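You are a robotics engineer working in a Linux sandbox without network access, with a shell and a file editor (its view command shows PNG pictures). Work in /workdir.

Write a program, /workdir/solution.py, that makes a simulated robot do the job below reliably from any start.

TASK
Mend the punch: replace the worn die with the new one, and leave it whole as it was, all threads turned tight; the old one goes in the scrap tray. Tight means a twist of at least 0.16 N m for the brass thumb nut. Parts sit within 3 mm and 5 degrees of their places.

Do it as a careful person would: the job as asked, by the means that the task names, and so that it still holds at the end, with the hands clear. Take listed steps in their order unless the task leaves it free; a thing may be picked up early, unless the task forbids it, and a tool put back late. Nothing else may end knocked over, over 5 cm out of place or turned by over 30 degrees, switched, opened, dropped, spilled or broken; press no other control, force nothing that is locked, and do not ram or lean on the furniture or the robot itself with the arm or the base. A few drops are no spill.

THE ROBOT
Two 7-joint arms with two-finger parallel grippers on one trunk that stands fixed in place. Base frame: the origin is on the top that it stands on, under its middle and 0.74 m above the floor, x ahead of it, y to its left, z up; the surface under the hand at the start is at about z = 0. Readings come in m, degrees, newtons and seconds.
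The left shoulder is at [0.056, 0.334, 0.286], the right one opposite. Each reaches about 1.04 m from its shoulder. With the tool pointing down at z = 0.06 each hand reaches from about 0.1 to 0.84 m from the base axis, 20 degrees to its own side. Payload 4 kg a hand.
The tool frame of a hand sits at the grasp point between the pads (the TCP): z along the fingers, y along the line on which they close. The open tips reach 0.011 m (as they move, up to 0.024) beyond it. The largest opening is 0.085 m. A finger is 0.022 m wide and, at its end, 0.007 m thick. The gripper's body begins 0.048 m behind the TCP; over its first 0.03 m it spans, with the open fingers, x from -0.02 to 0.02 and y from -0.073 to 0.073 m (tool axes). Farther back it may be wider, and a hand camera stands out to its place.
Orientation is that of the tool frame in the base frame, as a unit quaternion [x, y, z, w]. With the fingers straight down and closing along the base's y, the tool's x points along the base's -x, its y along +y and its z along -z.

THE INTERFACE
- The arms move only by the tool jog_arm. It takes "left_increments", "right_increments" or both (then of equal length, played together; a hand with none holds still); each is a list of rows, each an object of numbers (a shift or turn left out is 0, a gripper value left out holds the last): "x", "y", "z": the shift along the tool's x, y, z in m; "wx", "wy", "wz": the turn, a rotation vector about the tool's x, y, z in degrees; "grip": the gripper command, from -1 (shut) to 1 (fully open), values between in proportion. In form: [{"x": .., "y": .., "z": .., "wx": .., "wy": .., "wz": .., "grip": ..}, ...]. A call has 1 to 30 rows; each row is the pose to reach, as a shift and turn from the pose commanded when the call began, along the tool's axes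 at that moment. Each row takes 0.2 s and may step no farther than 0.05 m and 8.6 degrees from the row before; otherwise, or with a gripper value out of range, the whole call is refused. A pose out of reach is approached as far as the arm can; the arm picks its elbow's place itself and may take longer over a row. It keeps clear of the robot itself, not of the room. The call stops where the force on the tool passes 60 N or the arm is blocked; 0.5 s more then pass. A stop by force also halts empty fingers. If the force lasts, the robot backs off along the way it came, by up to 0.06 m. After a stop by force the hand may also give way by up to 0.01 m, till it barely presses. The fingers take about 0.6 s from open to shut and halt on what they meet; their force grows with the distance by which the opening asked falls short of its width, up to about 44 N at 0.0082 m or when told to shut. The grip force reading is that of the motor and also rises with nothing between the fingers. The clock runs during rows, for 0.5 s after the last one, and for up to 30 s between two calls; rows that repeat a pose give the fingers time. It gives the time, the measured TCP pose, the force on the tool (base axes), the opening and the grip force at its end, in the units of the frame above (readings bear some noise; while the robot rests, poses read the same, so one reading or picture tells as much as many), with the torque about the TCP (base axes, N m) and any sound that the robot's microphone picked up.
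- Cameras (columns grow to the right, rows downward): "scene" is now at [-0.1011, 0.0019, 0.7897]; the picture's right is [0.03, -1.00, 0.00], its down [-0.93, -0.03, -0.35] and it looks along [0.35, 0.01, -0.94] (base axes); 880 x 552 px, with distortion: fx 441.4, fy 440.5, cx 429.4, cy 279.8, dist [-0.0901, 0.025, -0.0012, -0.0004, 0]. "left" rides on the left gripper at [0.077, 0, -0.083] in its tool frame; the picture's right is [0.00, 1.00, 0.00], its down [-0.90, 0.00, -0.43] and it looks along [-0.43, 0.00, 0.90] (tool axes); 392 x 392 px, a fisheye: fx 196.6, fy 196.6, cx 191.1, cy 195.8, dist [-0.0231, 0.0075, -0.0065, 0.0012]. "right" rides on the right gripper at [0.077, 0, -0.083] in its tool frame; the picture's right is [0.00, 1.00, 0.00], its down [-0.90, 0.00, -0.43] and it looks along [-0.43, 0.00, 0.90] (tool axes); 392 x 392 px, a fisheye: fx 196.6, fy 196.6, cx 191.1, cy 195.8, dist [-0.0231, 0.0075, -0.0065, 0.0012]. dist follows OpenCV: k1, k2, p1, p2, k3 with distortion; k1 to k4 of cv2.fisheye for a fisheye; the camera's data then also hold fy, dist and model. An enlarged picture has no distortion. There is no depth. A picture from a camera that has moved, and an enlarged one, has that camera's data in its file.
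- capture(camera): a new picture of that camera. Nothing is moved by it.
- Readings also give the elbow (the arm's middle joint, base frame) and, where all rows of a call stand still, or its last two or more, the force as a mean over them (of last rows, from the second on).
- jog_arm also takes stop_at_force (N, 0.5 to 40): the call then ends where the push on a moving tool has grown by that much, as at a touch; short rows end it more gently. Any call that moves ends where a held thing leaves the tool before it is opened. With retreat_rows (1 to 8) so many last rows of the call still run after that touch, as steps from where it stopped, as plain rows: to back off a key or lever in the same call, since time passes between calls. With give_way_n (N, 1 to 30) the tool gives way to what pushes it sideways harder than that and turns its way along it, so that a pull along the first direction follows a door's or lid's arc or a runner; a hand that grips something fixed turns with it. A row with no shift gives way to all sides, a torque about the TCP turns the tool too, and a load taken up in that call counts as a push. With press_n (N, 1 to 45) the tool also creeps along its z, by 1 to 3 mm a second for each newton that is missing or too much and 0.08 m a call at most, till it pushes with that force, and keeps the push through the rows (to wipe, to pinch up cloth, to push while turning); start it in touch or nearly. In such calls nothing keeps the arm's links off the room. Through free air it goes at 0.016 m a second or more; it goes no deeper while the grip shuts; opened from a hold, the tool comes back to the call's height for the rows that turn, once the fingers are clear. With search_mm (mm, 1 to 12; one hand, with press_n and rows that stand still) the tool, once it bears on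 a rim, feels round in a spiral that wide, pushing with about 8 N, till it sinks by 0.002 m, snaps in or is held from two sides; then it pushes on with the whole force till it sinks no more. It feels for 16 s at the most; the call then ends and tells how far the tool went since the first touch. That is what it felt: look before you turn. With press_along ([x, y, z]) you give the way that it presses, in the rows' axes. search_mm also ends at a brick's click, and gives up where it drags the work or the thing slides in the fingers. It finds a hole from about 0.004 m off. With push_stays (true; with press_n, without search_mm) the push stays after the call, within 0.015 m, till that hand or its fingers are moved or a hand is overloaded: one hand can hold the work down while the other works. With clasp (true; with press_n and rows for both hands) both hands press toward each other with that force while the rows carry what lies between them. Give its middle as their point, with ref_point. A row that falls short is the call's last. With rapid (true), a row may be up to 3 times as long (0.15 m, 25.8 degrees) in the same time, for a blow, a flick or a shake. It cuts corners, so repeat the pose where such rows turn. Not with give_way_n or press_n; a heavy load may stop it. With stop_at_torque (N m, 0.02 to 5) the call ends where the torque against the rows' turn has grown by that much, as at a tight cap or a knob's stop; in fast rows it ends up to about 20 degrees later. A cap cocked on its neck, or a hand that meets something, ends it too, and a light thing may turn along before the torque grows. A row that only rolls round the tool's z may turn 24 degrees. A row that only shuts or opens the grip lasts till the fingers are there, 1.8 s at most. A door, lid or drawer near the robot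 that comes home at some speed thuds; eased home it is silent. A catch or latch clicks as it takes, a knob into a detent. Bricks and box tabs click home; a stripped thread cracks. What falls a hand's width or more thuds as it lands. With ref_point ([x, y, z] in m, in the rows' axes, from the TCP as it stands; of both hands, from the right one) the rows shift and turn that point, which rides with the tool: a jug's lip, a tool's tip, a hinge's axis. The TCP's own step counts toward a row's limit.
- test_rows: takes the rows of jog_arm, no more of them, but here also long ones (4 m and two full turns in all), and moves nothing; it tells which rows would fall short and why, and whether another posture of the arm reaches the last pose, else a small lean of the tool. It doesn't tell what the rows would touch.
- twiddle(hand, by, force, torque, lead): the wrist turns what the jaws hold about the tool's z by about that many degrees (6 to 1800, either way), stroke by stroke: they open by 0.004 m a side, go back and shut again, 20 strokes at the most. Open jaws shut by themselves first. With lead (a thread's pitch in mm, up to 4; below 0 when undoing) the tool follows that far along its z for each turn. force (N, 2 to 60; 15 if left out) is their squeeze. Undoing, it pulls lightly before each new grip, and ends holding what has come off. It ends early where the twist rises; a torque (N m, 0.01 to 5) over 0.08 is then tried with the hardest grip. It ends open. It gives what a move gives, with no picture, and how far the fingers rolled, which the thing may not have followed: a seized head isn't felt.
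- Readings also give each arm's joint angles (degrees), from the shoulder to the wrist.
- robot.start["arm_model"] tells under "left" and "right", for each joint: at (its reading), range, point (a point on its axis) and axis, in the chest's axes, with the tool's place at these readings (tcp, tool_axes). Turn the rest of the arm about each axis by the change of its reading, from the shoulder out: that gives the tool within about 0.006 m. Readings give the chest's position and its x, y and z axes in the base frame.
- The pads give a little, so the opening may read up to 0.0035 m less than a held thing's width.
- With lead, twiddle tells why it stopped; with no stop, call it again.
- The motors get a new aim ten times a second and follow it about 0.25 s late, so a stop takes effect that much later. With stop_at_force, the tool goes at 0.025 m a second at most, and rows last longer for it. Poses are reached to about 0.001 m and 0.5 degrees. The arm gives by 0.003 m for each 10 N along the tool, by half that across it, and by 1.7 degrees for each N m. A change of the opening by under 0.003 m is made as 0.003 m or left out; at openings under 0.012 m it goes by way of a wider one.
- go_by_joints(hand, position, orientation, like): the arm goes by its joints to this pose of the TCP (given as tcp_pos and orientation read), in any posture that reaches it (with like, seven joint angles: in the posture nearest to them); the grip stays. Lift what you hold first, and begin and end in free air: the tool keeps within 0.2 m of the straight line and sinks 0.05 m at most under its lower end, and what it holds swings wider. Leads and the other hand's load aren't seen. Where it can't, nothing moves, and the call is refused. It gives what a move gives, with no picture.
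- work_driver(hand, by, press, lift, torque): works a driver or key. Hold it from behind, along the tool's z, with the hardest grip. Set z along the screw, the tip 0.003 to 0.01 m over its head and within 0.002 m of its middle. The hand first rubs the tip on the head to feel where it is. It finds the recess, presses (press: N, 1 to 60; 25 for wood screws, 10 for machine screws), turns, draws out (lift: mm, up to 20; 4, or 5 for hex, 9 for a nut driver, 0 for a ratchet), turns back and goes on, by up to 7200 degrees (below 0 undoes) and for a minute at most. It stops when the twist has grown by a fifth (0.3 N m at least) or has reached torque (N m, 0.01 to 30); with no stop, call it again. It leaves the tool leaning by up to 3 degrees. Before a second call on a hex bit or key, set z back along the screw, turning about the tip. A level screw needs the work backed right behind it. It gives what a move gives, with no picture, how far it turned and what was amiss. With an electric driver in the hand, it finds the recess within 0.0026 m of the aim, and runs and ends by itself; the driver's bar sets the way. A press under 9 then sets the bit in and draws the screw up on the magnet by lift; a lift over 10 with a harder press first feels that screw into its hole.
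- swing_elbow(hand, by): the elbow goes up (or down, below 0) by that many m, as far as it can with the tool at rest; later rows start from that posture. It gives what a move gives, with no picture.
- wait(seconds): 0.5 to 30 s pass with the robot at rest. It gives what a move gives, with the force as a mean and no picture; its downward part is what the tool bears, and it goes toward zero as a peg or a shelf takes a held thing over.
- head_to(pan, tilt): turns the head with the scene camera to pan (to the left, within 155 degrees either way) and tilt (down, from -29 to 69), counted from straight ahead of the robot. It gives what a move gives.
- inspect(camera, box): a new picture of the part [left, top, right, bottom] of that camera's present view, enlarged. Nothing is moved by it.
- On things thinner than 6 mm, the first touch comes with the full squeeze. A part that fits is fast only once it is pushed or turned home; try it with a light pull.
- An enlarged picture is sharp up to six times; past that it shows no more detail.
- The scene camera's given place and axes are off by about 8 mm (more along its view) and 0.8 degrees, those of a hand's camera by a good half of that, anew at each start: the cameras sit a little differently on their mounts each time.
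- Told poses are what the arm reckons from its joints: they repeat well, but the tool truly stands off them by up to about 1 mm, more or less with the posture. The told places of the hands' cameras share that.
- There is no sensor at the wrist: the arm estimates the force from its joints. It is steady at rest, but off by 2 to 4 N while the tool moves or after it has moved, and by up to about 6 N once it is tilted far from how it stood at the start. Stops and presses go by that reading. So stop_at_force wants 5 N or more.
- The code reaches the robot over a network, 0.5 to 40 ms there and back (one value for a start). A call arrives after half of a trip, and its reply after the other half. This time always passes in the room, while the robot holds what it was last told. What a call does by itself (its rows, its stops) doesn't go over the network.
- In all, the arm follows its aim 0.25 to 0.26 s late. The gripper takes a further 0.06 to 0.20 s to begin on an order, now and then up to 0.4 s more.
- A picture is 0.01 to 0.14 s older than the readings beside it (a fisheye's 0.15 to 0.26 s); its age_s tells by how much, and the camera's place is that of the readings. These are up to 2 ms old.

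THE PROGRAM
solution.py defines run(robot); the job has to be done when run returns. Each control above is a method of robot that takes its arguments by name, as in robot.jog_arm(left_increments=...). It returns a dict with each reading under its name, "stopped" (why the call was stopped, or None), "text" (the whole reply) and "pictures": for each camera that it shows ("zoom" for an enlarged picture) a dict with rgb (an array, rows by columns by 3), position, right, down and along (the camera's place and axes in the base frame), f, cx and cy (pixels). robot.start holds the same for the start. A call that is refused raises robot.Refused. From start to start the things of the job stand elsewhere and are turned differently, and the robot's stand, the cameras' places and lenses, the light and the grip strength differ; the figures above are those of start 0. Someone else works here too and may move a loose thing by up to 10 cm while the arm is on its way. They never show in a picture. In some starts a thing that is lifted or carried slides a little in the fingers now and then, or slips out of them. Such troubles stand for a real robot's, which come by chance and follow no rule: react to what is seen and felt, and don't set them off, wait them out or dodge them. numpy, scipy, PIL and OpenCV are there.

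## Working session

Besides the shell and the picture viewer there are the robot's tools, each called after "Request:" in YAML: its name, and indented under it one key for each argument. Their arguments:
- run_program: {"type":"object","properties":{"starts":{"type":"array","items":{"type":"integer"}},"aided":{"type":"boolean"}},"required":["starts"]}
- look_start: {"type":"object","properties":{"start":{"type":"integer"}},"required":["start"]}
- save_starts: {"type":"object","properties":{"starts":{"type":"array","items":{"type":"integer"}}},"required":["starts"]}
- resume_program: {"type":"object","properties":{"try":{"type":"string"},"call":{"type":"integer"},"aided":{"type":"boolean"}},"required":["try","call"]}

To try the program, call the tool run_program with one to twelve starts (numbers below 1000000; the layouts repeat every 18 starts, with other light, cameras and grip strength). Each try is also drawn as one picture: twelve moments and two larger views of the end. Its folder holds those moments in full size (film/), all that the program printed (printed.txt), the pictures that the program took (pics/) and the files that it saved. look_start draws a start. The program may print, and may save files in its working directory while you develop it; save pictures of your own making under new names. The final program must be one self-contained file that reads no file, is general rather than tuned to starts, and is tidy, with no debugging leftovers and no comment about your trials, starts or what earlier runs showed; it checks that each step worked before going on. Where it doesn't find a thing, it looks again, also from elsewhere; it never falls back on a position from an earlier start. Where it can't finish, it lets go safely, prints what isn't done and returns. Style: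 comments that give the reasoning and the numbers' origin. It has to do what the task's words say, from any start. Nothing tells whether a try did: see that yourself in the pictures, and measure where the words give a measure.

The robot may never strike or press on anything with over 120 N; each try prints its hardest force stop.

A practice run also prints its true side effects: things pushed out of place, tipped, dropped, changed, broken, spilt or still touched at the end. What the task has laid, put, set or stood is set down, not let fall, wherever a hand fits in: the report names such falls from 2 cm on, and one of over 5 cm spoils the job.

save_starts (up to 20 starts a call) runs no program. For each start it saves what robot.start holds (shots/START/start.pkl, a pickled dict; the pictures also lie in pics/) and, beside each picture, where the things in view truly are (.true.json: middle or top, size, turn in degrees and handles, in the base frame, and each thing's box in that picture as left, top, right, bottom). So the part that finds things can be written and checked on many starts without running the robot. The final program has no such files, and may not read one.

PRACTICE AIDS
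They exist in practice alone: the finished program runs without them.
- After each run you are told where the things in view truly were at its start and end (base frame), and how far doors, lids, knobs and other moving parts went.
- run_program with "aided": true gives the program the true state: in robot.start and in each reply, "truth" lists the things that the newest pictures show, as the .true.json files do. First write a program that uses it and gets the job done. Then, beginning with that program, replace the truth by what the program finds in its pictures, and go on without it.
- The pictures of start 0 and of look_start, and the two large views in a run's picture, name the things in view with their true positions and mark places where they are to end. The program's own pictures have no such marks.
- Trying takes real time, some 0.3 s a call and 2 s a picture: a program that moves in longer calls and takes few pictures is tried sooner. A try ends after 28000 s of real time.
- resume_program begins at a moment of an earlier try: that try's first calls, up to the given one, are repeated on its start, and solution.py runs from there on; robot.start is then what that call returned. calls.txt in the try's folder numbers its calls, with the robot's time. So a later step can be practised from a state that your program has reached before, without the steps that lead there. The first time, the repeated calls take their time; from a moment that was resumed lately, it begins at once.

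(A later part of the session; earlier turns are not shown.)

```bash
cd /workdir; cat src/a_things.py src/e_scout.py
```

```text
"""Mend the punch: swap its worn die for the new one and build it up again.

The punch is a stack on two posts: die, stripper plate, two springs, holder plate and
two thumb nuts. One arm takes the stack down, parks the parts, changes the die and
builds the stack up in the leaflet's order. The other arm only helps where the first
does not reach. Sizes are those of the parts; every place comes from the pictures.

Lengths are in m, angles in degrees and places in the robot's base frame.
"""
from collections import namedtuple
from contextlib import suppress
from dataclasses import dataclass, replace
from functools import lru_cache
from itertools import product

import cv2
import numpy as np
from scipy import ndimage
from scipy.optimize import least_squares
from scipy.spatial.transform import Rotation


class Trouble(Exception):
    """A step did not work; it may be worth another try."""


class Lost(Trouble):
    """A part is not in the fingers, or not where it was left."""


class NoWay(Trouble):
    """A hand cannot get where it is needed."""


class Stuck(Exception):
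    """The job cannot be taken any further."""


UP = np.array([0, 0, 1.0])


def wrap(angle, period=360):
    return (angle + period / 2) % period - period / 2


def heading(vector):
    return np.degrees(np.arctan2(vector[..., 1], vector[..., 0]))


def toward(angle):
    """The level unit vector with this heading."""
    angle = np.radians(angle)
    return np.stack([np.cos(angle), np.sin(angle), np.zeros_like(angle)], -1)


def apart(a, b):
    """The distance between two places, seen from above."""
    return np.linalg.norm(a[..., :2] - b[..., :2], axis=-1)


def unit(vectors):
    return vectors / np.linalg.norm(vectors, axis=-1, keepdims=True)


def lack(room, ample):
    """A cost that grows from 0, where the room is ample, to 1 where there is none."""
    return np.maximum(1 - room / ample, 0) ** 2


def best_first(scored):
    return sorted(scored, key=lambda item: -item[0])


def cheapest_first(priced):
    return sorted((item for item in priced if np.isfinite(item[0])), key=lambda item: item[0])


@lru_cache(4096)
def attitude(yaw, tilt, roll):
    return Rotation.from_euler("ZYX", (yaw, tilt, roll), degrees=True).as_matrix()


# ------------------------------------------------------------------------- things

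# An upright block or pin in a thing's own frame: u along it, v across it, z up.
Solid = namedtuple("Solid", "u v half_u half_v radius low high colour")


def block(length, width, low, high, colour=None, u=0.0, v=0.0):
    return Solid(u, v, length / 2, width / 2, 0.0, low, high, colour)


def pin(diameter, low, high, colour=None, u=0.0):
    return Solid(u, 0.0, 0.0, 0.0, diameter / 2, low, high, colour)


def corners(solid, count=18):
    """A solid's outline in its thing's frame, counter-clockwise; a pin's as a polygon."""
    if solid.radius:
        return (solid.u, solid.v, 0) + solid.radius * toward(np.arange(count) * 360 / count)
    return (solid.u, solid.v, 0) + np.array([(1, 1, 0), (-1, 1, 0), (-1, -1, 0), (1, -1, 0)]) * (solid.half_u, solid.half_v, 0)


@dataclass(frozen=True, eq=False)
class Kind:
    solids: tuple           # the first is the main body
    margin: float = 0.003   # room that a hand leaves round it
    bores: tuple = ()       # (u, diameter) of the holes through the body
    seat: float = 0.0       # height of its foot in the whole punch
    tips: float = 0.0       # height of the finger tips over its foot in a grip

    @property
    def body(self):
        return self.solids[0]

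    @property
    def round(self):
        return self.body.radius > 0

    @property
    def reversible(self):
        """Whether it is the same either way up."""
        return len(self.solids) == 1

    @property
    def width(self):
        return 2 * (self.body.half_v + self.body.radius)

    @property
    def height(self):
        return max(solid.high for solid in self.solids)

    @property
    def waist(self):
        """The height of the body's middle."""
        return (self.body.low + self.body.high) / 2

    @property
    def extent(self):
        return max(np.hypot(abs(s.u) + s.half_u, abs(s.v) + s.half_v) + s.radius for s in self.solids)


# Sizes as measured on the parts. The finger tips stay 1.5 mm or more over whatever
# a part rests on; the die sits 8 mm deep in its pocket, so they stay higher there.
POSTS = (-0.058, 0.058)
NUT = Kind((pin(0.0293, 0.005, 0.017, "brass"), pin(0.0155, 0, 0.005)), bores=((0, 0.0086),), seat=0.096, tips=0.0035)
SPRING = Kind((pin(0.030, 0, 0.032, "red"),), bores=((0, 0.0175),), seat=0.047, tips=0.005)
NEW_DIE = Kind((pin(0.0315, 0, 0.020, "steel"),), bores=((0, 0.013),), seat=0.016, tips=0.0095)
WORN_DIE = replace(NEW_DIE, solids=(NEW_DIE.body._replace(colour="amber"),))
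STRIPPER = Kind((block(0.156, 0.044, 0, 0.010, "amber"),),
                bores=((0, 0.013), *((u, 0.0165) for u in POSTS)), seat=0.037, tips=0.0015)
KNOB = pin(0.020, 0.016, 0.044, "dark")
HOLDER = Kind((block(0.156, 0.0476, 0, 0.016, "steel"), KNOB, pin(0.012, -0.038, 0)),
              bores=tuple((u, 0.0176) for u in POSTS), seat=0.079, tips=0.0)
BASE = Kind((block(0.180, 0.093, 0, 0.024, "blue"),
             *(block(0.022, 0.030, 0, 0.007, "steel", u=u) for u in (-0.101, 0.101)),   # lugs
             *(pin(0.024, 0.024, 0.037, "steel", u=u) for u in POSTS),                  # collars
             *(pin(0.016, 0.037, 0.096, u=u) for u in POSTS),                           # posts
             *(pin(0.008, 0.096, 0.110, u=u) for u in POSTS)))                          # studs
REST = Kind((block(0.130, 0.060, 0, 0.004, "wood"),
             *(block(0.023, 0.060, 0.004, 0.045, "wood", u=u) for u in (-0.035, 0.035))), 0.006)
TRAY = Kind((block(0.140, 0.100, 0, 0.005, "red"),
             *(block(0.005, 0.100, 0.005, 0.032, "red", u=u) for u in (-0.0675, 0.0675)),
             *(block(0.140, 0.005, 0.005, 0.032, "red", v=v) for v in (-0.0475, 0.0475))), 0.008)

# The leaflet is an A3 card, propped up like a tent: its face goes back by half its height.
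LEAFLET_SLANT = 0.5
LEAFLET = Kind(tuple(block(0.420, 0.265 - 2 * LEAFLET_SLANT * z, z, z + 0.033) for z in np.arange(8) * 0.033), 0.004)

LOW = 0.2       # a fallen part may come to lie on anything lower
TALL = 0.8      # too tall to pass over: the wall, the head's mast and an arm's pedestal
WALL = Kind((block(3.0, 1.0, 0, TALL, v=0.5),), 0.02)
MAST = Kind((block(0.175, 0.060, 0, TALL, u=-0.0625),), 0.010)
MAST_FOOT = Kind((block(0.072, 0.050, 0, 0.115, u=0.036), pin(0.110, 0, 0.015, u=-0.030)), 0.010)
PEDESTAL = Kind((pin(0.092, 0, TALL),), 0.019)

# The stack from the bottom up, as the leaflet lists it: name, kind and place along the base.
STACK = (("worn die", WORN_DIE, 0.0), ("stripper plate", STRIPPER, 0.0),
         ("left spring", SPRING, POSTS[0]), ("right spring", SPRING, POSTS[1]), ("holder plate", HOLDER, 0.0),
         ("left nut", NUT, POSTS[0]), ("right nut", NUT, POSTS[1]))
WHOLE_PUNCH = Kind(BASE.solids[:1] + tuple(
    s._replace(u=u, low=s.low + kind.seat, high=s.high + kind.seat)
    for _, kind, u in STACK[1:] for s in kind.solids if s.colour))


@dataclass(eq=False)
class Thing:
    name: str
    kind: Kind
    foot: np.ndarray        # the origin of its own frame
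    yaw: float = 0.0        # the heading of its u axis
    tilt: float = 0.0       # about v, and
    roll: float = 0.0       # about u: both are 0 unless it has fallen

    @property
    def axes(self):
        return attitude(float(self.yaw), float(self.tilt), float(self.roll))

    def at(self, u=0.0, v=0.0, z=0.0):
        """Base-frame points for coordinates in the thing's own frame."""
        return self.foot + np.stack(np.broadcast_arrays(u, v, z), -1) @ self.axes.T

    @property
    def top(self):
        return self.at(z=self.kind.body.high)

    @property
    def middle(self):
        return self.at(z=self.kind.waist)

    @property
    def tipped(self):
        """The angle by which it is off upright."""
        return round(np.degrees(np.arccos(np.clip(self.axes[2, 2], -1, 1))))

    def posed(self, middle, *angles):
        """A copy with its middle there and, where given, with this yaw, tilt and roll."""
        copy = replace(self, **dict(zip(("yaw", "tilt", "roll"), angles)))
        copy.foot = copy.foot + middle - copy.middle
        return copy

    def flipped(self):
        """A copy whose body takes up the same room, but the other way up."""
        return self.posed(self.middle, self.yaw, self.tilt, wrap(self.roll + 180))

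    def take_place_of(self, other):
        self.foot, self.yaw, self.tilt, self.roll = other.foot, other.yaw, other.tilt, other.roll

    def outline(self, solid, z):
        return self.foot + (corners(solid) + z * UP) @ self.axes.T

    def beside(self, solid, points):
        """How far the points lie to the side of one of its solids."""
        offset = points[..., :2] - self.at(solid.u, solid.v)[:2]
        u = np.abs(offset @ toward(self.yaw)[:2]) - solid.half_u
        v = np.abs(offset @ toward(self.yaw + 90)[:2]) - solid.half_v
        return np.where((u > 0) & (v > 0), np.hypot(u, v), np.maximum(u, v)) - solid.radius


# ------------------------------------------------------------------------- finding things

class Scout:
    """Takes the cameras to where they see a thing, and keeps the room's record of it."""

    def __init__(self, pilot):
        self.pilot, self.rig, self.room = pilot, pilot.rig, pilot.room
        self.head_error = np.zeros(3)

    def read_scene(self, first_view):
        """Find the punch, the leaflet and the bare bench, turning the head if need be."""
        for pan in (None, 0, -40, 40):
            view = first_view if pan is None else self.rig.scene_view(pan)
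            # Of its two ways round, take the one with u to the robot's right and v away from it.
            score, punch = find_by_colour(view, Thing("punch", WHOLE_PUNCH, np.array([0.3, 0, 0]), -90), 0.6)
            if score > 0.3:
                score, leaflet = find_leaflet(view, punch)
                if score > 0.4:
                    self.room.note(leaflet)
                    self.room.chart(view, self.room.note(punch))
                    return view, punch
        raise Trouble("the punch and its leaflet were not found")

    def survey(self):
        """Find everything. Returns the arm for the job, the stack's parts and the new die."""
        rig, room = self.rig, self.room
        _, punch = self.read_scene(rig.view(rig.robot.start["pictures"]["scene"]).balance())
        for arm in rig.arms:
            self.pilot.park(arm)
        scene, punch = self.read_scene(rig.scene_view(heading(punch.foot + (0.25, 0, 0))))
        room.rest, room.tray, die = (Thing(name, kind, punch.foot, punch.yaw) for name, kind in
                                     (("rest", REST), ("scrap tray", TRAY), ("new die", NEW_DIE)))
        # An arm works best about 0.5 m from its shoulder; the punch is often too near the other.
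        work = list(punch.at(POSTS)) + ([room.rest.foot] if self.spot(scene, room.rest, 0.35) else [])
        main = min(rig.arms, key=lambda arm: np.abs(apart(np.array(work), arm.shoulder) - 0.52).max())

        self.overview(main, punch.foot, 0.28)
        nuts = [Thing("nut", NUT, punch.at(u, 0, NUT.seat)) for u in POSTS]
        self.calibrate(main, nuts)
        room.base = room.note(Thing("punch", BASE, (nuts[0].foot + nuts[1].foot) * (0.5, 0.5, 0),
                                    heading(nuts[1].foot - nuts[0].foot)))
        stack = [room.note(Thing(name, kind, room.base.at(u, 0, kind.seat), room.base.yaw)) for name, kind, u in STACK]
        room.seats = {part: replace(part) for part in stack}
        room.seats[die] = room.seats[stack[0]]

        # The punch's true place takes most of the error out of the head's picture.
        self.head_error = punch.foot - room.base.foot
        self.check_leaflet(scene)
        unseen = []
        for thing in (room.rest, room.tray, die):
            thing.foot = room.base.foot
            if self.spot(scene, thing, 0.35 if thing is room.rest else 0.5):
                room.note(thing)
            else:
                unseen.append(thing)
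        # A second look, from near by: the rest is often half hidden from the head,
        # and nothing is taken apart before the new die is known to be there.
        for thing in dict.fromkeys([die, room.rest] + unseen):
            room.chart(scene, room.base)
            self.search(thing, main)
            room.note(thing)
        room.chart(scene, room.base)
        return main, stack, die

    def check_leaflet(self, scene):
        scene.eye = scene.eye - self.head_error
        score, leaflet = find_leaflet(scene, self.room.base)
        if score > 0.4:
            self.room.note(leaflet)

    def set_up(self, arm, lost=None):
        """Calibrate a hand's camera, if that is still to do, on a round part that stands handy."""
        marks = [(abs(apart(part.foot, arm.shoulder) - 0.45), part) for part in self.room.seats
                 if part is not lost and part.kind.round and not part.tipped and part.foot[2] < 0.001]
        for _, mark in cheapest_first(marks)[:2]:
            with suppress(Trouble):
                if arm.mount is None:
                    self.overview(arm, mark.foot)
                    self.calibrate(arm, [mark])

    def calibrate(self, arm, marks):
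        """Measure how the hand's camera sits, and where the marks (round parts) truly stand:
        only with both right do they stay put as the hand turns and rises over them."""
        middle = np.mean([mark.top for mark in marks], 0)
        layout = [mark.top - middle for mark in marks]
        sightings = []

        def tops(unknown):
            return middle + (*unknown[6:8], 0) + Rotation.from_rotvec((0, 0, unknown[8])).apply(layout)

        def misfit(unknown):
            misses = []
            for view, index, ray in sightings:
                view.correct(unknown[:6])
                misses.append((view.cast(view.eye + view.axes @ ray, middle[2]) - tops(unknown)[index])[:2])
            # A sighting is good to 0.3 mm; a camera sits about 3 mm and 0.006 rad off on each axis.
            return np.r_[np.ravel(misses) / 0.0003, unknown / np.repeat((0.003, 0.006, 0.1), 3)]

        unknown = np.zeros(9)
        for over, back, roll in ((0.17, 0.06, -40), (0.055, 0.03, -120), (0.055, 0.03, 0), (0.055, 0.03, 120), (0.17, 0.03, 120)):
            self.pilot.go_and_see(arm, tops(unknown).mean(0), middle[2] + over, back, roll)
            reach = 0.012 if sightings else 0.045
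            view = arm.look(np.vstack([surround(mark, reach + 0.008) for mark in marks]))
            view.correct(unknown[:6])
            for index, mark in enumerate(marks):
                for score, seen in find_by_edges(view, mark, reach)[:1]:
                    if score > GOOD_FIT:
                        sightings.append((view, index, view.axes.T @ (seen.top - view.eye)))
            if not sightings:
                raise Lost(f"the {marks[0].name} is not where it seemed to be")
            unknown = least_squares(misfit, unknown, loss="soft_l1", f_scale=2, x_scale=0.003).x
            for mark, top in zip(marks, tops(unknown)):
                mark.foot = mark.foot + top - mark.top
        if len(sightings) < 4 * len(marks) or np.percentile(np.abs(misfit(unknown)[:-9]), 80) > 4:
            raise Lost(f"the {arm.side} camera's pictures of the {marks[0].name} do not agree")
        arm.mount = unknown[:6]

    def overview(self, arm, point, height=0.22):
        """A wide picture from straight over a point, where the fingers hide little of it."""
        self.pilot.go_and_see(arm, point, height, 0.08)
        view = arm.look()
        if arm.grey is None:
            arm.grey = view.balance(self.room.grid.points()[::4, ::4][self.room.room_around[::4, ::4] > 0.02]).grey
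        return view

    def spot(self, view, thing, reach):
        """Look in one view for a thing that stands on the bench, and note where it is."""
        if thing.kind.bores:
            found = [seen for score, seen in find_by_edges(view, thing, reach)
                     if score > GOOD_FIT and not self.is_another(view, thing, seen)]
        else:
            found = [seen for score, seen in [find_by_colour(view, thing, reach)] if score > 0.25]
        if found:
            thing.take_place_of(found[0])
        return bool(found)

    def is_another(self, view, part, seen):
        """Whether what looks like the part is only its picture on the leaflet, or something known
        of its size: another part, or a lug of the punch. In a glare only red stays itself."""
        body = part.kind.body
        for other in self.room.others(part):
            if other.kind.height > LOW and other.beside(other.kind.body, seen.middle) < 0:
                return True
            for solid in other.kind.solids:
                middle = other.at(solid.u, solid.v, (solid.low + solid.high) / 2)
                same_size = abs(solid.half_u + solid.radius - body.half_u - body.radius) < 0.005
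                same_colour = solid.colour == body.colour or (part.kind.round and "red" not in (solid.colour, body.colour))
                # One view tells the line of sight well, but the height only roughly.
                same_place = apart(view.cast(seen.middle, middle[2]), middle) < 0.008 and abs(seen.middle[2] - middle[2]) < 0.035
                if same_size and same_colour and same_place:
                    return True
        return self.room.grid.read(self.room.to_edge, seen.middle) < -0.03

    def search(self, thing, first_arm):
        """Look for a thing from over its last place, and then all over the bench."""
        room, last = self.room, thing.middle * (1, 1, 0)
        points = Grid(last, 0.7, 0.17).points().reshape(-1, 3)
        points = points[(room.grid.read(room.to_edge, points) > -0.02) & (apart(points, room.base.foot) < 0.65)]
        stations = [(apart(point, last) + 0.3 * (arm is not first_arm), arm, point) for arm in self.rig.arms for point in points]
        for _, arm, point in cheapest_first(stations):
            if first_arm.hold and arm is not first_arm:
                continue
            self.set_up(arm, thing)
            try:
                view = self.overview(arm, point)
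            except NoWay:
                continue
            if thing.kind.bores:
                seen = self.pick_out(arm, view, thing, point)
            else:
                seen = replace(thing, foot=point)
                seen = seen if self.spot(view, seen, 0.25) else None
            if seen:
                return thing.take_place_of(seen)
        raise Stuck(f"the {thing.name} was not found")

    def pick_out(self, arm, view, part, point):
        """Find a part near a point in a wide view, however it lies; None if it is not there."""
        # A part looks different from each side, so the view is searched in tiles.
        reach = 2 * part.kind.extent
        tiles = Grid(point, max(0.15 - reach, 0), 2 * reach).points().reshape(-1, 3)
        tops = self.room.height_near(tiles, reach, part)
        middles = np.array([tile + z * UP for tile, top in zip(tiles, tops) for z in np.arange(0.012, top + 0.022, 0.02)])
        tried = []
        for score, guess in find_fallen(view, part, middles, reach):
            fresh = all(apart(view.cast(guess.middle, 0), place) > part.kind.extent / 2 for place in tried)
            if score > GOOD_FIT - 0.1 and fresh and len(tried) < 3 and not self.is_another(view, part, guess):
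                tried.append(view.cast(guess.middle, 0))
                seen = self.examine(arm, part, guess)
                if seen:
                    return seen
        return None

    def examine(self, arm, part, guess):
        """Look closely at what may be the part, from three sides, and work out how it lies."""
        views, starts = [], []
        for roll in (None, -70, 70):
            try:
                if roll is not None:
                    self.pilot.go_and_see(arm, guess.middle, max(guess.middle[2] + 0.09, 0.16), 0.0, roll)
            except NoWay:
                continue
            view = arm.look(surround(guess, 0.035))
            middles = np.array([view.cast(guess.middle, z) for z in guess.middle[2] + np.array([-0.014, 0, 0.014]) if z > 0])
            found = [seen for score, seen in find_fallen(view, part, middles, 0.025)
                     if score > GOOD_FIT - 0.1 and not self.is_another(view, part, seen)][:5]
            if found:
                views.append(view)
                # One view tells the distance only roughly, so the joint fit starts from several.
                starts += [seen.posed(seen.middle + away * unit(seen.middle - view.eye))
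                           for seen in found for away in np.linspace(-0.012, 0.012, 5)]
            elif not views:
                return None
        score, seen = best_first(refine(views, start, ANYHOW) for start in starts)[0]
        if part.kind is NUT:
            # Boss up, a nut has all the edges of an upright one and fits both ways about alike.
            # Upright, it meets only some 70 % as much of the other way's edges.
            other_score, other = refine(views, seen.flipped(), ANYHOW)
            seen = other if other_score > score * (1 - 0.16 * seen.axes[2, 2]) else seen
        if len(views) < 2 or score < GOOD_FIT - 0.1 or seen.at(*cloud(part.kind).T)[:, 2].min() < -0.006:
            return None
        if seen.tipped > 90 and part.kind.reversible:
            seen = seen.flipped()
        if seen.tipped < (15 if part.kind.round else 3):     # as near upright as can be told
            seen = seen.posed(seen.middle, seen.yaw, 0, 0)
            seen.foot[2] *= seen.foot[2] > 0.003
        return seen

    def locate(self, arm, part, reach=0.025):
        """Measure a part's place closely, from where the hand is."""
        view = arm.look(surround(part, reach))
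        found = [seen for score, seen in find_by_edges(view, part, reach) if score > GOOD_FIT]
        if not found:
            raise Lost(f"the {part.name} is not where it was")
        part.take_place_of(found[0])

    def measure_hold(self, arm):
        """Parts slide in the fingers, so see how this one sits now."""
        view = arm.look(surround(arm.hold.part, 0.016))
        arm.check_hold()
        score, seen = find_in_hand(view, arm.hold.part)
        if score > GOOD_FIT - 0.2:      # the fingers hide some of it, and shade the rest
            arm.hold.measure(seen, arm.told_pose)
```

```bash
cd /workdir; cat src/f_plan.py
```

```text
# ------------------------------------------------------------------------- choosing how to carry a part

LEANS = (0, 10, -10, 17, -17, 24, -24, 30, -30)
STEEP_LEANS = range(-50, 71, 10)    # beyond these the camera or the palm meets the bench
CLEARANCE = 0.016       # the jaws open this much wider than a part
LOOK_HEIGHT = 0.05      # over a grip: the whole part shows between the open fingers
ROLL_STEP = 15          # a row, in turning a nut; a faster roll throws the elbow about
DRAG = 0.04             # far enough to make room for a finger beside a part

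# A way to take a part; the pose is None for a part that is held already.
Pick = namedtuple("Pick", "cost grip pose")
# One carry: the hand's poses at both ends, the place as a row of x, y, z, yaw and cost,
# and what that place is on (None: the bench).
Leg = namedtuple("Leg", "grip pick put place onto")


def jaws_round(kind, width=None):
    return hand_balls(kind.width + CLEARANCE, width or kind.width)


def handles(part):
    """Where the jaws can close on a fallen part: each a point, the line of closing and the width.
    They close level, and turn the part square to them from up to 35 degrees off."""
    kind, middle, (along, across, up) = part.kind, part.middle, part.axes.T
    if kind.round:
        # Gripped nearer one end, it can be stood on the other with the fingers clear of the bench.
        lines = [line for line in toward(heading(up) + np.arange(0, 180, 45)) if abs(line @ up) < 0.2]
        found = [(middle + shift * up, line, kind.width) for line in lines for shift in (-0.009, -0.005, 0.005, 0.009)]
        found += [(middle + rise * UP, up, kind.height) for rise in (0, 0.007)]
    else:
        # By its faces a plate is taken beside its middle, between the knob and a bore.
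        found = [(middle + shift * up, across, kind.width) for shift in (0.001, 0.006)]
        found += [(middle + u * along + 0.004 * UP, up, kind.body.high) for u in (-0.028, 0.028)]
    if kind is HOLDER and 25 < part.tipped < 100:       # tipped farther, the plate overhangs its knob
        found.append((part.at(z=KNOB.high - 0.012), along, 2 * KNOB.radius))
    return [handle for handle in found if abs(handle[1][2]) < np.sin(np.radians(35))]


class Planner:
    def __init__(self, pilot, main):
        self.pilot, self.room, self.arms, self.main = pilot, pilot.room, pilot.rig.arms, main
        self.sweeps = [(seat.foot, self.free_sweep(nut)) for nut, seat in self.room.seats.items() if nut.kind is NUT]

    def free_sweep(self, nut):
        """The yaws through which the hand can best undo a nut: up to half a turn."""
        yaws = np.arange(0, 720, ROLL_STEP)
        poses = poses_for(nut.middle, plain_grip(self.main, NUT).middle, yaws, 0)
        costs = self.room.cost(self.main, poses, jaws_round(NUT), nut, LOOK_HEIGHT)
        spans = [slice(first, first + count) for first in range(360 // ROLL_STEP) for count in range(5, 180 // ROLL_STEP + 2)]
        for _, sweep in cheapest_first((costs[span].mean() - len(yaws[span]) / 2, yaws[span]) for span in spans):
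            return sweep
        raise Stuck(f"there is no room to turn the {nut.name}")

    def sweep_at(self, part, foot):
        """The sweep for a nut whose foot is on a stud; else None."""
        for stud, sweep in self.sweeps:
            if part.kind is NUT and np.linalg.norm(foot - stud) < 0.011 and apart(foot, stud) < 0.004:
                return sweep
        return None

    # --- taking

    def plain_pick(self, grip, part):
        """The best way to take an upright part with this grip."""
        yaws, sweep = np.arange(0, 360, 15) if part.kind.round else [part.yaw + grip.side], self.sweep_at(part, part.foot)
        poses = poses_for(part.middle, grip.middle, yaws if sweep is None else sweep[:1], grip.lean)
        costs = self.room.cost(grip.arm, poses, jaws_round(part.kind), part, LOOK_HEIGHT)
        return Pick(costs.min() + (grip.lean / 14) ** 2 + 12 * (grip.arm is not self.main), grip, poses[costs.argmin()])

    def fallen_picks(self, part):
        """All ways to take a part that is not upright."""
        turns, skews, leans = np.array(list(product((90, 270), (0, 15, -15), STEEP_LEANS))).T
        up = part.axes[:, 2]
        for arm, (point, line, width) in product(self.arms, handles(part)):
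            poses = poses_for(point, (tip_depth(width) - BITE) * UP, heading(line) + turns + skews, leans)
            costs = self.room.cost(arm, poses, jaws_round(part.kind, width), part, LOOK_HEIGHT)
            costs += (leans / 14) ** 2 + np.abs(skews) / 3 + 12 * (arm is not self.main)
            costs += 400 * np.linalg.norm(point - part.middle)
            for cost, pose, skew in cheapest_first(zip(costs, poses, skews)):
                square = pose - (0, 0, 0, skew, 0)
                top = up @ tool_axes(square) * ((0, 1, 0) if abs(line @ up) > 0.5 else (1, 0, 1))
                middle = (part.middle - pose[:3]) @ tool_axes(pose)
                yield Pick(cost, Grip(arm, width, pose[4], square[3] - part.yaw, middle, unit(top)), pose)

    # --- putting down

    def places_on(self, onto, part):
        room = self.room
        if onto is None:
            return room.bench_places(part)
        if onto is room.base:
            return np.array([(*room.seats[part].foot, room.seats[part].yaw, 0)])
        if onto is room.rest:       # it is 12 mm deeper than the holder is wide, and also bears it askew
            return np.array([(*onto.at(0, v, REST.height), onto.yaw + turn + skew, 70 * abs(v) + abs(skew) / 25)
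                             for v, turn, skew in product((0, -0.007, 0.007, -0.014, 0.014), (0, 180), range(-45, 46, 15))])
        return np.array([(*onto.at(u, v, TRAY.body.high), onto.yaw, 60 * np.hypot(u, v))
                         for u in np.linspace(-0.03, 0.03, 5) for v in (-0.012, 0, 0.012)])

    def places_to_lie(self, part):
        """Places for a part on its side, with its top to the right of the yaw,
        where there is room to lean the hand in from that end."""
        places = self.room.bench_places(part, lying=True)
        places[:, 2] = part.kind.width / 2 - part.kind.waist
        ends = places[:, :3] + part.kind.waist * UP + (part.kind.height - part.kind.waist) * toward(places[:, 3] - 90)
        poses = np.array([poses_for(ends, tip_depth(0) * UP, places[:, 3] + turn, lean) for turn, lean in ((-90, -35), (90, 55))])
        places[:, 4] += self.room.cost(self.main, poses, jaws_round(part.kind), part, LOOK_HEIGHT).min(0)
        return places

    def puts(self, grip, lean, part, places):
        """For each place, the cost and the pose of the best way to put the part there at this lean."""
        top, sweep = grip.top(lean), self.sweep_at(part, places[0, :3])
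        sides = -90 - heading(top) if abs(top[2]) < 0.5 else np.arange(0, 360, 15) if part.kind.round else grip.side
        yaws = places[:, 3:4] + sides if sweep is None else sweep[None, -1:]
        poses = poses_for(places[:, None, :3] + part.kind.waist * UP, grip.middle, yaws, lean)
        costs = self.room.cost(grip.arm, poses, jaws_round(part.kind, grip.width), part, LOOK_HEIGHT)
        return costs.min(1) + places[:, 4] + (lean / 14) ** 2, poses[np.arange(len(places)), costs.argmin(1)]

    # --- from end to end

    def best_legs(self, part, pairs, onto, places):
        """The best legs to the places, from pairs of a pick and the hand's lean at the far end."""
        places, legs = places[np.isfinite(places[:, 4])], []
        for pick, lean in pairs if len(places) else ():
            costs, poses = self.puts(pick.grip, lean, part, places)
            # With the best place, take a few that are not its neighbours.
            legs += [(pick.cost + costs[i], Leg(pick.grip, pick.pose, poses[i], places[i], onto))
                     for i in np.argsort(costs)[[0, *range(2, min(len(costs), 30), 9)]]]
        legs = [leg for _, leg in cheapest_first(legs)]
        return legs[:8] + legs[8:40:4] + [leg for leg in legs[8:] if leg.grip.arm is not legs[0].grip.arm][:4]

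    def landings(self, picks, tipped, settle):
        """For each arm and each lean at the far end, the best pick that brings the part there
        tipped by one of these angles, or near enough for it to settle by itself."""
        best = {}
        for pick, lean in product(picks, range(STEEP_LEANS[0], STEEP_LEANS[-1] + 1, 5)):
            off = np.abs(np.degrees(np.arccos(np.clip(pick.grip.top(lean)[2], -1, 1))) - tipped).min()
            off += abs(pick.grip.up[1] * (lean - pick.grip.lean))       # held by its faces, it is to stay level
            if off <= settle:
                best.setdefault((pick.grip.arm, lean), []).append(pick._replace(cost=pick.cost + off / 3))
        return [(cheapest_first(found)[0], lean) for (_, lean), found in best.items()]

    def legs(self, part, goal, hold):
        """Ways to carry an upright part to its goal, the best first; then, for where no one grip
        does at both ends, ways to a place from which another grip does."""
        room = self.room
        grips = [plain_grip(arm, part.kind, *way) for arm in self.arms for way in product(LEANS, (0,) if part.kind.round else (0, 180))]
        # Only the main arm knows the punch well enough. It works there upright;
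        # the holder alone may need a lean, to reach as far as its rest.
        at_punch = [grip for grip in grips if grip.arm is self.main and (grip.lean == 0 or part.kind is HOLDER)]
        picks = [Pick(0, hold.grip, None)] if hold else cheapest_first(
            self.plain_pick(grip, part) for grip in (at_punch if room.on_punch(part) else grips))
        pairs, places = [(pick, pick.grip.lean) for pick in picks], self.places_on(goal, part)
        if goal is None:
            yield from self.best_legs(part, pairs[:3], None, places)
            return
        ends = at_punch if goal is room.base else grips
        tipping = 24 if goal is room.tray else 0        # scrap may be set down on its edge, and settles
        direct = [(pick._replace(cost=pick.cost + abs(end.lean - lean) / 10), end.lean) for (pick, lean), end in product(pairs, ends)
                  if end.arm is pick.grip.arm and end.side == pick.grip.side and abs(end.lean - lean) <= tipping]
        yield from self.best_legs(part, direct, goal, places)
        last = cheapest_first((self.puts(end, end.lean, part, places)[0].min(), end) for end in ends)[:3]
        stops = self.places_on(room.stand_for(part), part)
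        if last and len(stops):
            stops[:, 4] += np.min([cost + self.puts(end, end.lean, part, stops)[0] for cost, end in last], 0)
            yield from self.best_legs(part, pairs[:8], room.stand_for(part), stops)

    def righting_legs(self, part, hold):
        """Ways to stand a fallen part up: the hand leans one way as it takes it, and the other way
        as it puts it down. Then, for where that needs more room or more than a quarter turn,
        ways to lay it on its side in the open."""
        kind, stand = part.kind, self.room.stand_for(part)
        picks = [Pick(0, hold.grip, None)] if hold else list(self.fallen_picks(part))
        # A round part topples from 37 degrees on when it stands, a nut on its rim from 20.
        standing = self.landings(picks, (0, 180 * kind.reversible), 20 if kind.round else 3)
        yield from self.best_legs(part, standing, stand, self.places_on(stand, part))
        yield from self.best_legs(part, self.landings(picks, 90, 10 if kind.round else 3), None, self.places_to_lie(part))

    def choose_leg(self, part, goal):
        """The first way that the robot finds in reach from end to end."""
        room, held = self.room, next((arm.hold for arm in self.arms if arm.hold), None)
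        fallen = held.unsure if held else part.tipped
        for leg in self.righting_legs(part, held) if fallen else self.legs(part, goal, held):
            arm = leg.grip.arm
            ways, start, hold = [], arm.pose, held or Hold(part, leg.pick, leg.grip)
            if not held:
                ways = [room.route(arm, start, raised(leg.pick, LOOK_HEIGHT), part.kind.width + CLEARANCE), [leg.pick]]
                start = room.clear_of(leg.pick, hold)
            ways += [room.route(arm, start, room.clear_of(leg.put, hold), leg.grip.width, hold), [leg.put]]
            if all(way is not None for way in ways):
                self.pilot.make_room_for(arm)
                if arm.can_follow(ways):
                    return leg
        raise NoWay(f"there is no way to carry the {part.name}")

    def choose_drag(self, part):
        """For a part that no grip gets at: an arm, its pose with the shut finger tips on the part,
        and the shift that draws the part out into the open."""
        room, drags = self.room, []
        points = part.at(*cloud(part.kind).T)
        top = np.r_[part.middle[:2], points[:, 2].max()]
        girth = np.pad((points - part.middle)[:, :2] @ tool_axes(np.zeros(5))[:2], ((0, 0), (0, 1)))
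        yaws, leans = np.array(list(product(np.arange(0, 360, 20), range(-30, 31, 15)))).T
        poses = poses_for(top + FINGER_HALF_WIDTH * np.abs(np.sin(np.radians(leans)))[:, None] * UP, tip_depth(0) * UP, yaws, leans)
        for arm, shift in product(self.arms, np.pad(DRAG * toward(np.arange(0, 360, 30)), ((0, 0), (0, 2)))):
            track = np.r_[part.middle, 0, 0] + np.linspace(0.1, 1, 10)[:, None] * shift
            costs = sum(room.cost(arm, ends, hand_balls(0), part, LOOK_HEIGHT) for ends in (poses, poses + shift)) + (leans / 7) ** 2
            costs += 60 * lack(room.gaps(track, girth, room.others(part)), 0.06).sum(1).mean() + 30 * room.edge_cost(track[-1])
            drags.append((costs.min(), arm, poses[costs.argmin()], shift))
        for _, arm, pose, shift in cheapest_first(drags)[:6]:
            way = room.route(arm, arm.pose, raised(pose, LOOK_HEIGHT), 0)
            if way is not None and arm.can_follow([way, [pose], [pose + shift]]):
                return arm, pose, shift
        raise NoWay(f"no hand gets at the {part.name}")
```

```bash
cd /workdir; cat src/g_job.py
```

```text
# ------------------------------------------------------------------------- the job

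TOUCH = 8           # N; the force reading is off by up to 4 N on the move
PITCH = 0.00125     # M8 studs
THREAD = 2160       # a nut sits about six turns deep
TIGHT = 0.35        # N m; twice the 0.16 asked, since the arm only estimates the twist


class Job:
    def __init__(self, robot):
        self.rig = Rig(robot)
        self.room = Room(self.rig)
        self.pilot = Pilot(self.rig, self.room)
        self.scout = Scout(self.pilot)
        self.planner = None
        self.undone = {}    # for each nut that is on its thread, how far it has been turned off
        self.steps = None   # what is still to do, as pairs of a part and where it goes

    def work(self):
        for attempt in range(3):
            try:
                main, stack, new_die = self.scout.survey()
                break
            except Trouble as trouble:
                print(f"{trouble}; looking again")
        else:
            raise Stuck("the things of the job were not found")
        room = self.room
        self.planner = Planner(self.pilot, main)
        self.undone = {part: 0 for part in stack if part.kind is NUT}
        self.steps = [(part, room.stand_for(part)) for part in stack[:0:-1]]
        self.steps += [(stack[0], room.tray)] + [(part, room.base) for part in [new_die] + stack[1:]]
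        while self.steps:
            self.move(*self.steps[0])
            self.steps.pop(0)

    def leave(self):
        """Put down whatever is still held, and take the hands away."""
        for arm in self.rig.arms:
            try:
                if arm.hold:
                    self.put_aside(arm)
                self.pilot.park(arm)
            except (Trouble, self.rig.robot.Refused):
                print(f"The {arm.side} hand could not be drawn back.")

    def put_aside(self, arm):
        part = arm.hold.part
        try:
            self.move(part, self.room.stand_for(part))
        except Stuck:
            if arm.hold:        # then right here, on whatever is under it
                self.lower(arm, raised(arm.pose, -part.foot[2]))
                self.let_go(arm)

    # --- carrying

    def move(self, part, goal):
        """Carry a part into the punch, onto the rest, into the tray or (no goal) onto the bench."""
        arm, lost, cornered = self.planner.main, False, 0
        for _ in range(16):
            try:
                if cornered % 2 or (cornered and arm.hold):
                    self.pilot.back_off(arm)
                elif cornered and not lost:
                    if goal is self.room.tray and goal.beside(TRAY.body, part.middle) < -0.01:
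                        return      # it has fallen in, and lies where no hand fits
                    lost = self.drag(part)
                if lost:
                    self.find_again(arm, part)
                    lost = False
                leg = self.planner.choose_leg(part, goal)
                arm = leg.grip.arm
                self.carry(part, leg)
                if leg.onto is goal and self.has_arrived(part, leg):
                    return
                cornered = 0
            except Trouble as trouble:
                print(f"{trouble}; trying again")
                lost, cornered = lost or isinstance(trouble, Lost), cornered + 1 if isinstance(trouble, NoWay) else 0
        raise Stuck(f"the {part.name} could not be moved")

    def carry(self, part, leg):
        """Take the part along one leg, and see how it then stands."""
        arm = leg.grip.arm
        if not arm.hold:
            self.take(part, leg)
        unsure = arm.hold.unsure
        if leg.onto is self.room.base:
            self.fit(part, leg)
        else:
            self.set_down(part, leg)
        if unsure:
            self.scout.search(part, arm)
        else:
            self.scout.locate(arm, part)

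    def has_arrived(self, part, leg):
        """Whether the part, as it was last seen, stands where it was put."""
        if leg.onto is self.room.base and apart(part.foot, leg.place) > 0.0022:
            # The camera looks from 25 degrees aside, so this also shows a part that is 5 mm too high.
            raise Lost(f"the {part.name} is not in its seat")
        return not part.tipped and (leg.onto is None or apart(part.foot, leg.place) < 0.015)

    def find_again(self, arm, part):
        arm.set_grip(part.kind.width + CLEARANCE)
        arm.line(raised(arm.pose, 0.03))
        self.rig.call("wait", seconds=2)        # till it has stopped rolling
        if part.kind is HOLDER:     # it is heavy enough to have shoved the leaflet aside
            self.pilot.park(arm)
            self.scout.check_leaflet(self.rig.scene_view(heading(self.room.base.at(v=0.25))))
        self.scout.search(part, arm)

    def drag(self, part):
        """Draw a loose part that is hemmed in out under the finger tips. Returns whether it was touched."""
        if self.room.on_punch(part) or (part.kind is HOLDER and not part.tipped):
            return False
        arm, pose, shift = self.planner.choose_drag(part)
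        self.pilot.make_room_for(arm)
        arm.set_grip(0)
        self.pilot.travel(arm, raised(pose, LOOK_HEIGHT))
        if self.lower(arm, pose) > -np.inf:
            arm.line(arm.pose + shift, 0.004, free=False, press_n=TOUCH, press_along=(-tool_axes(arm.pose)[2]).tolist())
            arm.forget_aim()
        arm.line(raised(arm.pose, LOOK_HEIGHT))
        return True

    def take(self, part, leg):
        arm, pick, planned = leg.grip.arm, leg.pick.copy(), replace(part)
        self.scout.set_up(arm)
        arm.set_grip(part.kind.width + CLEARANCE)
        self.pilot.travel(arm, raised(pick, LOOK_HEIGHT))
        if not part.tipped:     # else it has just been measured from three sides
            self.scout.locate(arm, part)
        pick[:3] += part.middle - planned.middle
        pick[3] += part.yaw - planned.yaw
        before, now = self.room.gaps(np.array([leg.pick, pick]), jaws_round(part.kind), self.room.others(part)).min(1)
        if now < min(before, 0) - 0.003:
            raise Trouble(f"the {part.name} needs another grip")
        if not (arm.line(raised(pick, 0.028)) and arm.line(pick, 0.005, stop_at_force=TOUCH + 2)):
            arm.line(raised(arm.pose, LOOK_HEIGHT))
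            raise Lost(f"the fingers met something at the {part.name}")
        hold = Hold(part, arm.told_pose, leg.grip)
        arm.set_grip(0)
        if abs(arm.opening - leg.grip.width) > 0.005:
            raise Lost(f"the fingers did not close on the {part.name}")
        hold.centre()
        arm.hold = hold
        sweep = self.planner.sweep_at(part, planned.foot)
        if sweep is not None:
            self.unscrew(arm, part, sweep)
        if 0 < planned.tipped < 15:     # cocked on a post, it only comes off straight
            straight = np.degrees(np.arcsin(leg.grip.up[0]))
            arm.line(np.r_[raised(arm.pose, 0.005)[:4], straight], 0.002, free=False, stop_at_force=25)
        lifted = arm.line(self.room.clear_of(arm.pose, hold), 0.008)
        arm.check_hold()
        if not lifted:
            raise Trouble(f"the {part.name} does not come away")

    def lower(self, arm, goal):
        """Let the held part down till it bears; returns how far over the goal the hand stopped."""
        # The arm gives by up to 1.5 mm for each N at full stretch, so aim well below the goal.
        untouched = arm.line(raised(goal, -0.024), 0.004, free=False, stop_at_force=TOUCH)
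        arm.check_hold()
        return -np.inf if untouched else arm.told_pose[2] - goal[2]

    def let_go(self, arm):
        width, arm.hold = arm.hold.part.kind.width, None
        arm.set_grip(width + CLEARANCE)
        arm.line(raised(arm.pose, LOOK_HEIGHT))

    def set_down(self, part, leg):
        """Stand the held part on the bench, on the rest or in the tray."""
        arm, tray = leg.grip.arm, self.room.tray
        if leg.onto is tray:        # it is loose, so see that it is still there
            self.pilot.go_and_see(arm, tray.foot, 0.13, 0.08, arm.roll(leg.put))
            before = replace(tray)
            if not self.scout.spot(arm.look(), tray, 0.15):
                self.scout.search(tray, arm)
            if apart(tray.foot, before.foot) > 0.008 or abs(wrap(tray.yaw - before.yaw, 180)) > 10:
                raise Trouble("the tray is not where it was")
        over = self.room.clear_of(leg.put, arm.hold)
        self.pilot.travel(arm, over)
        # A part that has slid, or is tipped, touches a little early; any other thing is higher.
        early = 0.025 if arm.hold.unsure else 0.014
        proud = self.lower(arm, leg.put)
        if proud > early:       # it may only have been the force reading
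            proud = self.lower(arm, leg.put)
        if abs(proud) > early:
            self.room.block_off(leg.place[:3])
            arm.line(over)
            raise Trouble(f"the {part.name} finds no footing")
        self.let_go(arm)
        part.foot = np.r_[part.foot[:2], leg.place[2]]
        self.room.used.append(part.foot)

    def fit(self, part, leg):
        """Put the held part into the punch, and feel that it is home."""
        arm, seat = leg.grip.arm, self.room.seats[part]
        rise = THREAD / 360 * PITCH if part.kind is NUT else 0.0     # a nut stops at the thread's start
        self.pilot.travel(arm, self.room.clear_of(leg.put, arm.hold))
        for attempt in range(3):
            self.scout.measure_hold(arm)
            goal = leg.put.copy()
            if not part.kind.round:
                goal[3] = seat.yaw - arm.hold.yaw
            goal[:3] += seat.foot - arm.hold.foot(goal)
            over = self.room.clear_of(goal, arm.hold)
            arm.line(raised(over, -HEADROOM / 2))
            proud = self.lower(arm, raised(goal, rise))
            if proud > 0.003 and attempt > 0:       # on a rim once more: feel for the hole
                arm.jog([{"z": 0.0}] * 2, press_n=10, search_mm=4)
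                arm.forget_aim()
                arm.check_hold()
                proud = arm.told_pose[2] - goal[2] - rise
            if -0.01 < proud <= 0.003:
                break
            arm.line(np.r_[arm.pose[:2], over[2:]], 0.008)
        else:
            arm.hold.unsure = True
            raise Trouble(f"the {part.name} does not go home")
        if part.kind is NUT:
            self.screw_on(arm, part, self.planner.sweep_at(part, seat.foot))
        else:
            self.let_go(arm)
        part.take_place_of(seat)

    # --- threads

    def roll_rows(self, arm, sweep, yaw, z):
        """Rows that roll the hand to a yaw within the sweep, and bring it to that height."""
        turn = wrap(arm.pose[3] - sweep.mean()) - (yaw - sweep.mean())
        shares = np.linspace(0, 1, int(abs(turn) / (ROLL_STEP + 0.5)) + 2)[1:]
        return [{"wz": float(turn * t), "z": float((arm.pose[2] - z) * t)} for t in shares]

    def regrip(self, arm, nut, sweep, yaw):
        """Open, roll back and grip the nut again, at the height to which it has come."""
        middle = self.room.seats[nut].middle + min(self.undone[nut], THREAD) / 360 * PITCH * UP
        rows = self.roll_rows(arm, sweep, yaw, poses_for(middle, plain_grip(arm, NUT).middle, yaw, 0)[2])
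        arm.jog([{"grip": grip_value(NUT.width + 0.009)}] + rows + [rows[-1] | {"grip": -1}])
        arm.check_hold()

    def stroke(self, arm, nut, sweep, yaw, push=0.0, **options):
        """Turn the gripped nut to a yaw, following its thread. Returns whether it got there."""
        before = wrap(arm.told_pose[3] - sweep.mean())
        rise = (yaw - sweep.mean() - before) / 360 * PITCH
        done = arm.jog(self.roll_rows(arm, sweep, yaw, arm.pose[2] + rise - push), **options)
        self.undone[nut] += wrap(arm.told_pose[3] - sweep.mean()) - before
        arm.check_hold()
        return done

    def unscrew(self, arm, nut, sweep):
        """Turn the gripped nut till a light pull brings it away."""
        self.undone.setdefault(nut, THREAD)
        for count in range(2 * THREAD // np.ptp(sweep)):
            if self.undone[nut] > THREAD - 45:
                # Where the thread still holds, the hand stays put and the arm pulls with 15 N.
                before = arm.told_pose[2]
                arm.jog([{"z": -0.003}] + [{"z": -0.006}] * 2)
                arm.check_hold()
                if arm.told_pose[2] - before > 0.004:
                    del self.undone[nut]
                    return
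                arm.jog([{"z": 0.003}, {"z": 0.006}])
            if count:
                self.regrip(arm, nut, sweep, sweep[0])
            self.stroke(arm, nut, sweep, sweep[-1])
        self.let_go(arm)
        raise Stuck(f"the {nut.name} does not come off")

    def screw_on(self, arm, nut, sweep):
        """Run the nut, which rests on its stud, down and turn it tight."""
        self.undone[nut], stops = THREAD, 0
        # The first stroke presses by 1.5 mm (5 N), so that the thread takes.
        running = self.stroke(arm, nut, sweep, sweep[0], 0.0015, stop_at_torque=0.4)
        while self.undone[nut] > (-360 if running else 360):
            stops = 0 if running else stops + 1
            if stops == 2:
                self.unscrew(arm, nut, sweep)
                raise Trouble(f"the {nut.name} binds on its thread")
            self.regrip(arm, nut, sweep, sweep[-1])
            running = self.stroke(arm, nut, sweep, sweep[0], stop_at_torque=0.4)
        # A fast stop lets the nut spring back, so the last turn is a slow one.
        self.undone[nut] = 0
        self.regrip(arm, nut, sweep, sweep.mean())
        for torque in (TIGHT, TIGHT, 0.75 * TIGHT):     # weak fingers may slip before the full twist
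            tight = "rose to the torque" in (self.rig.call("twiddle", hand=arm.side, by=90, lead=1000 * PITCH, torque=torque)["stopped"] or "")
            arm.forget_aim()
            if tight:
                break
        self.let_go(arm)
        if not tight:
            raise Lost(f"the {nut.name} does not get tight")


def run(robot):
    job = Job(robot)
    try:
        job.work()
    except (Stuck, robot.Refused) as problem:
        print(f"Stopped: {problem}.")
        print("Not done:", "anything" if job.steps is None else "; ".join(
            f"{part.name} to the {goal.name if goal else 'bench'}" for part, goal in job.steps))
    job.leave()
```

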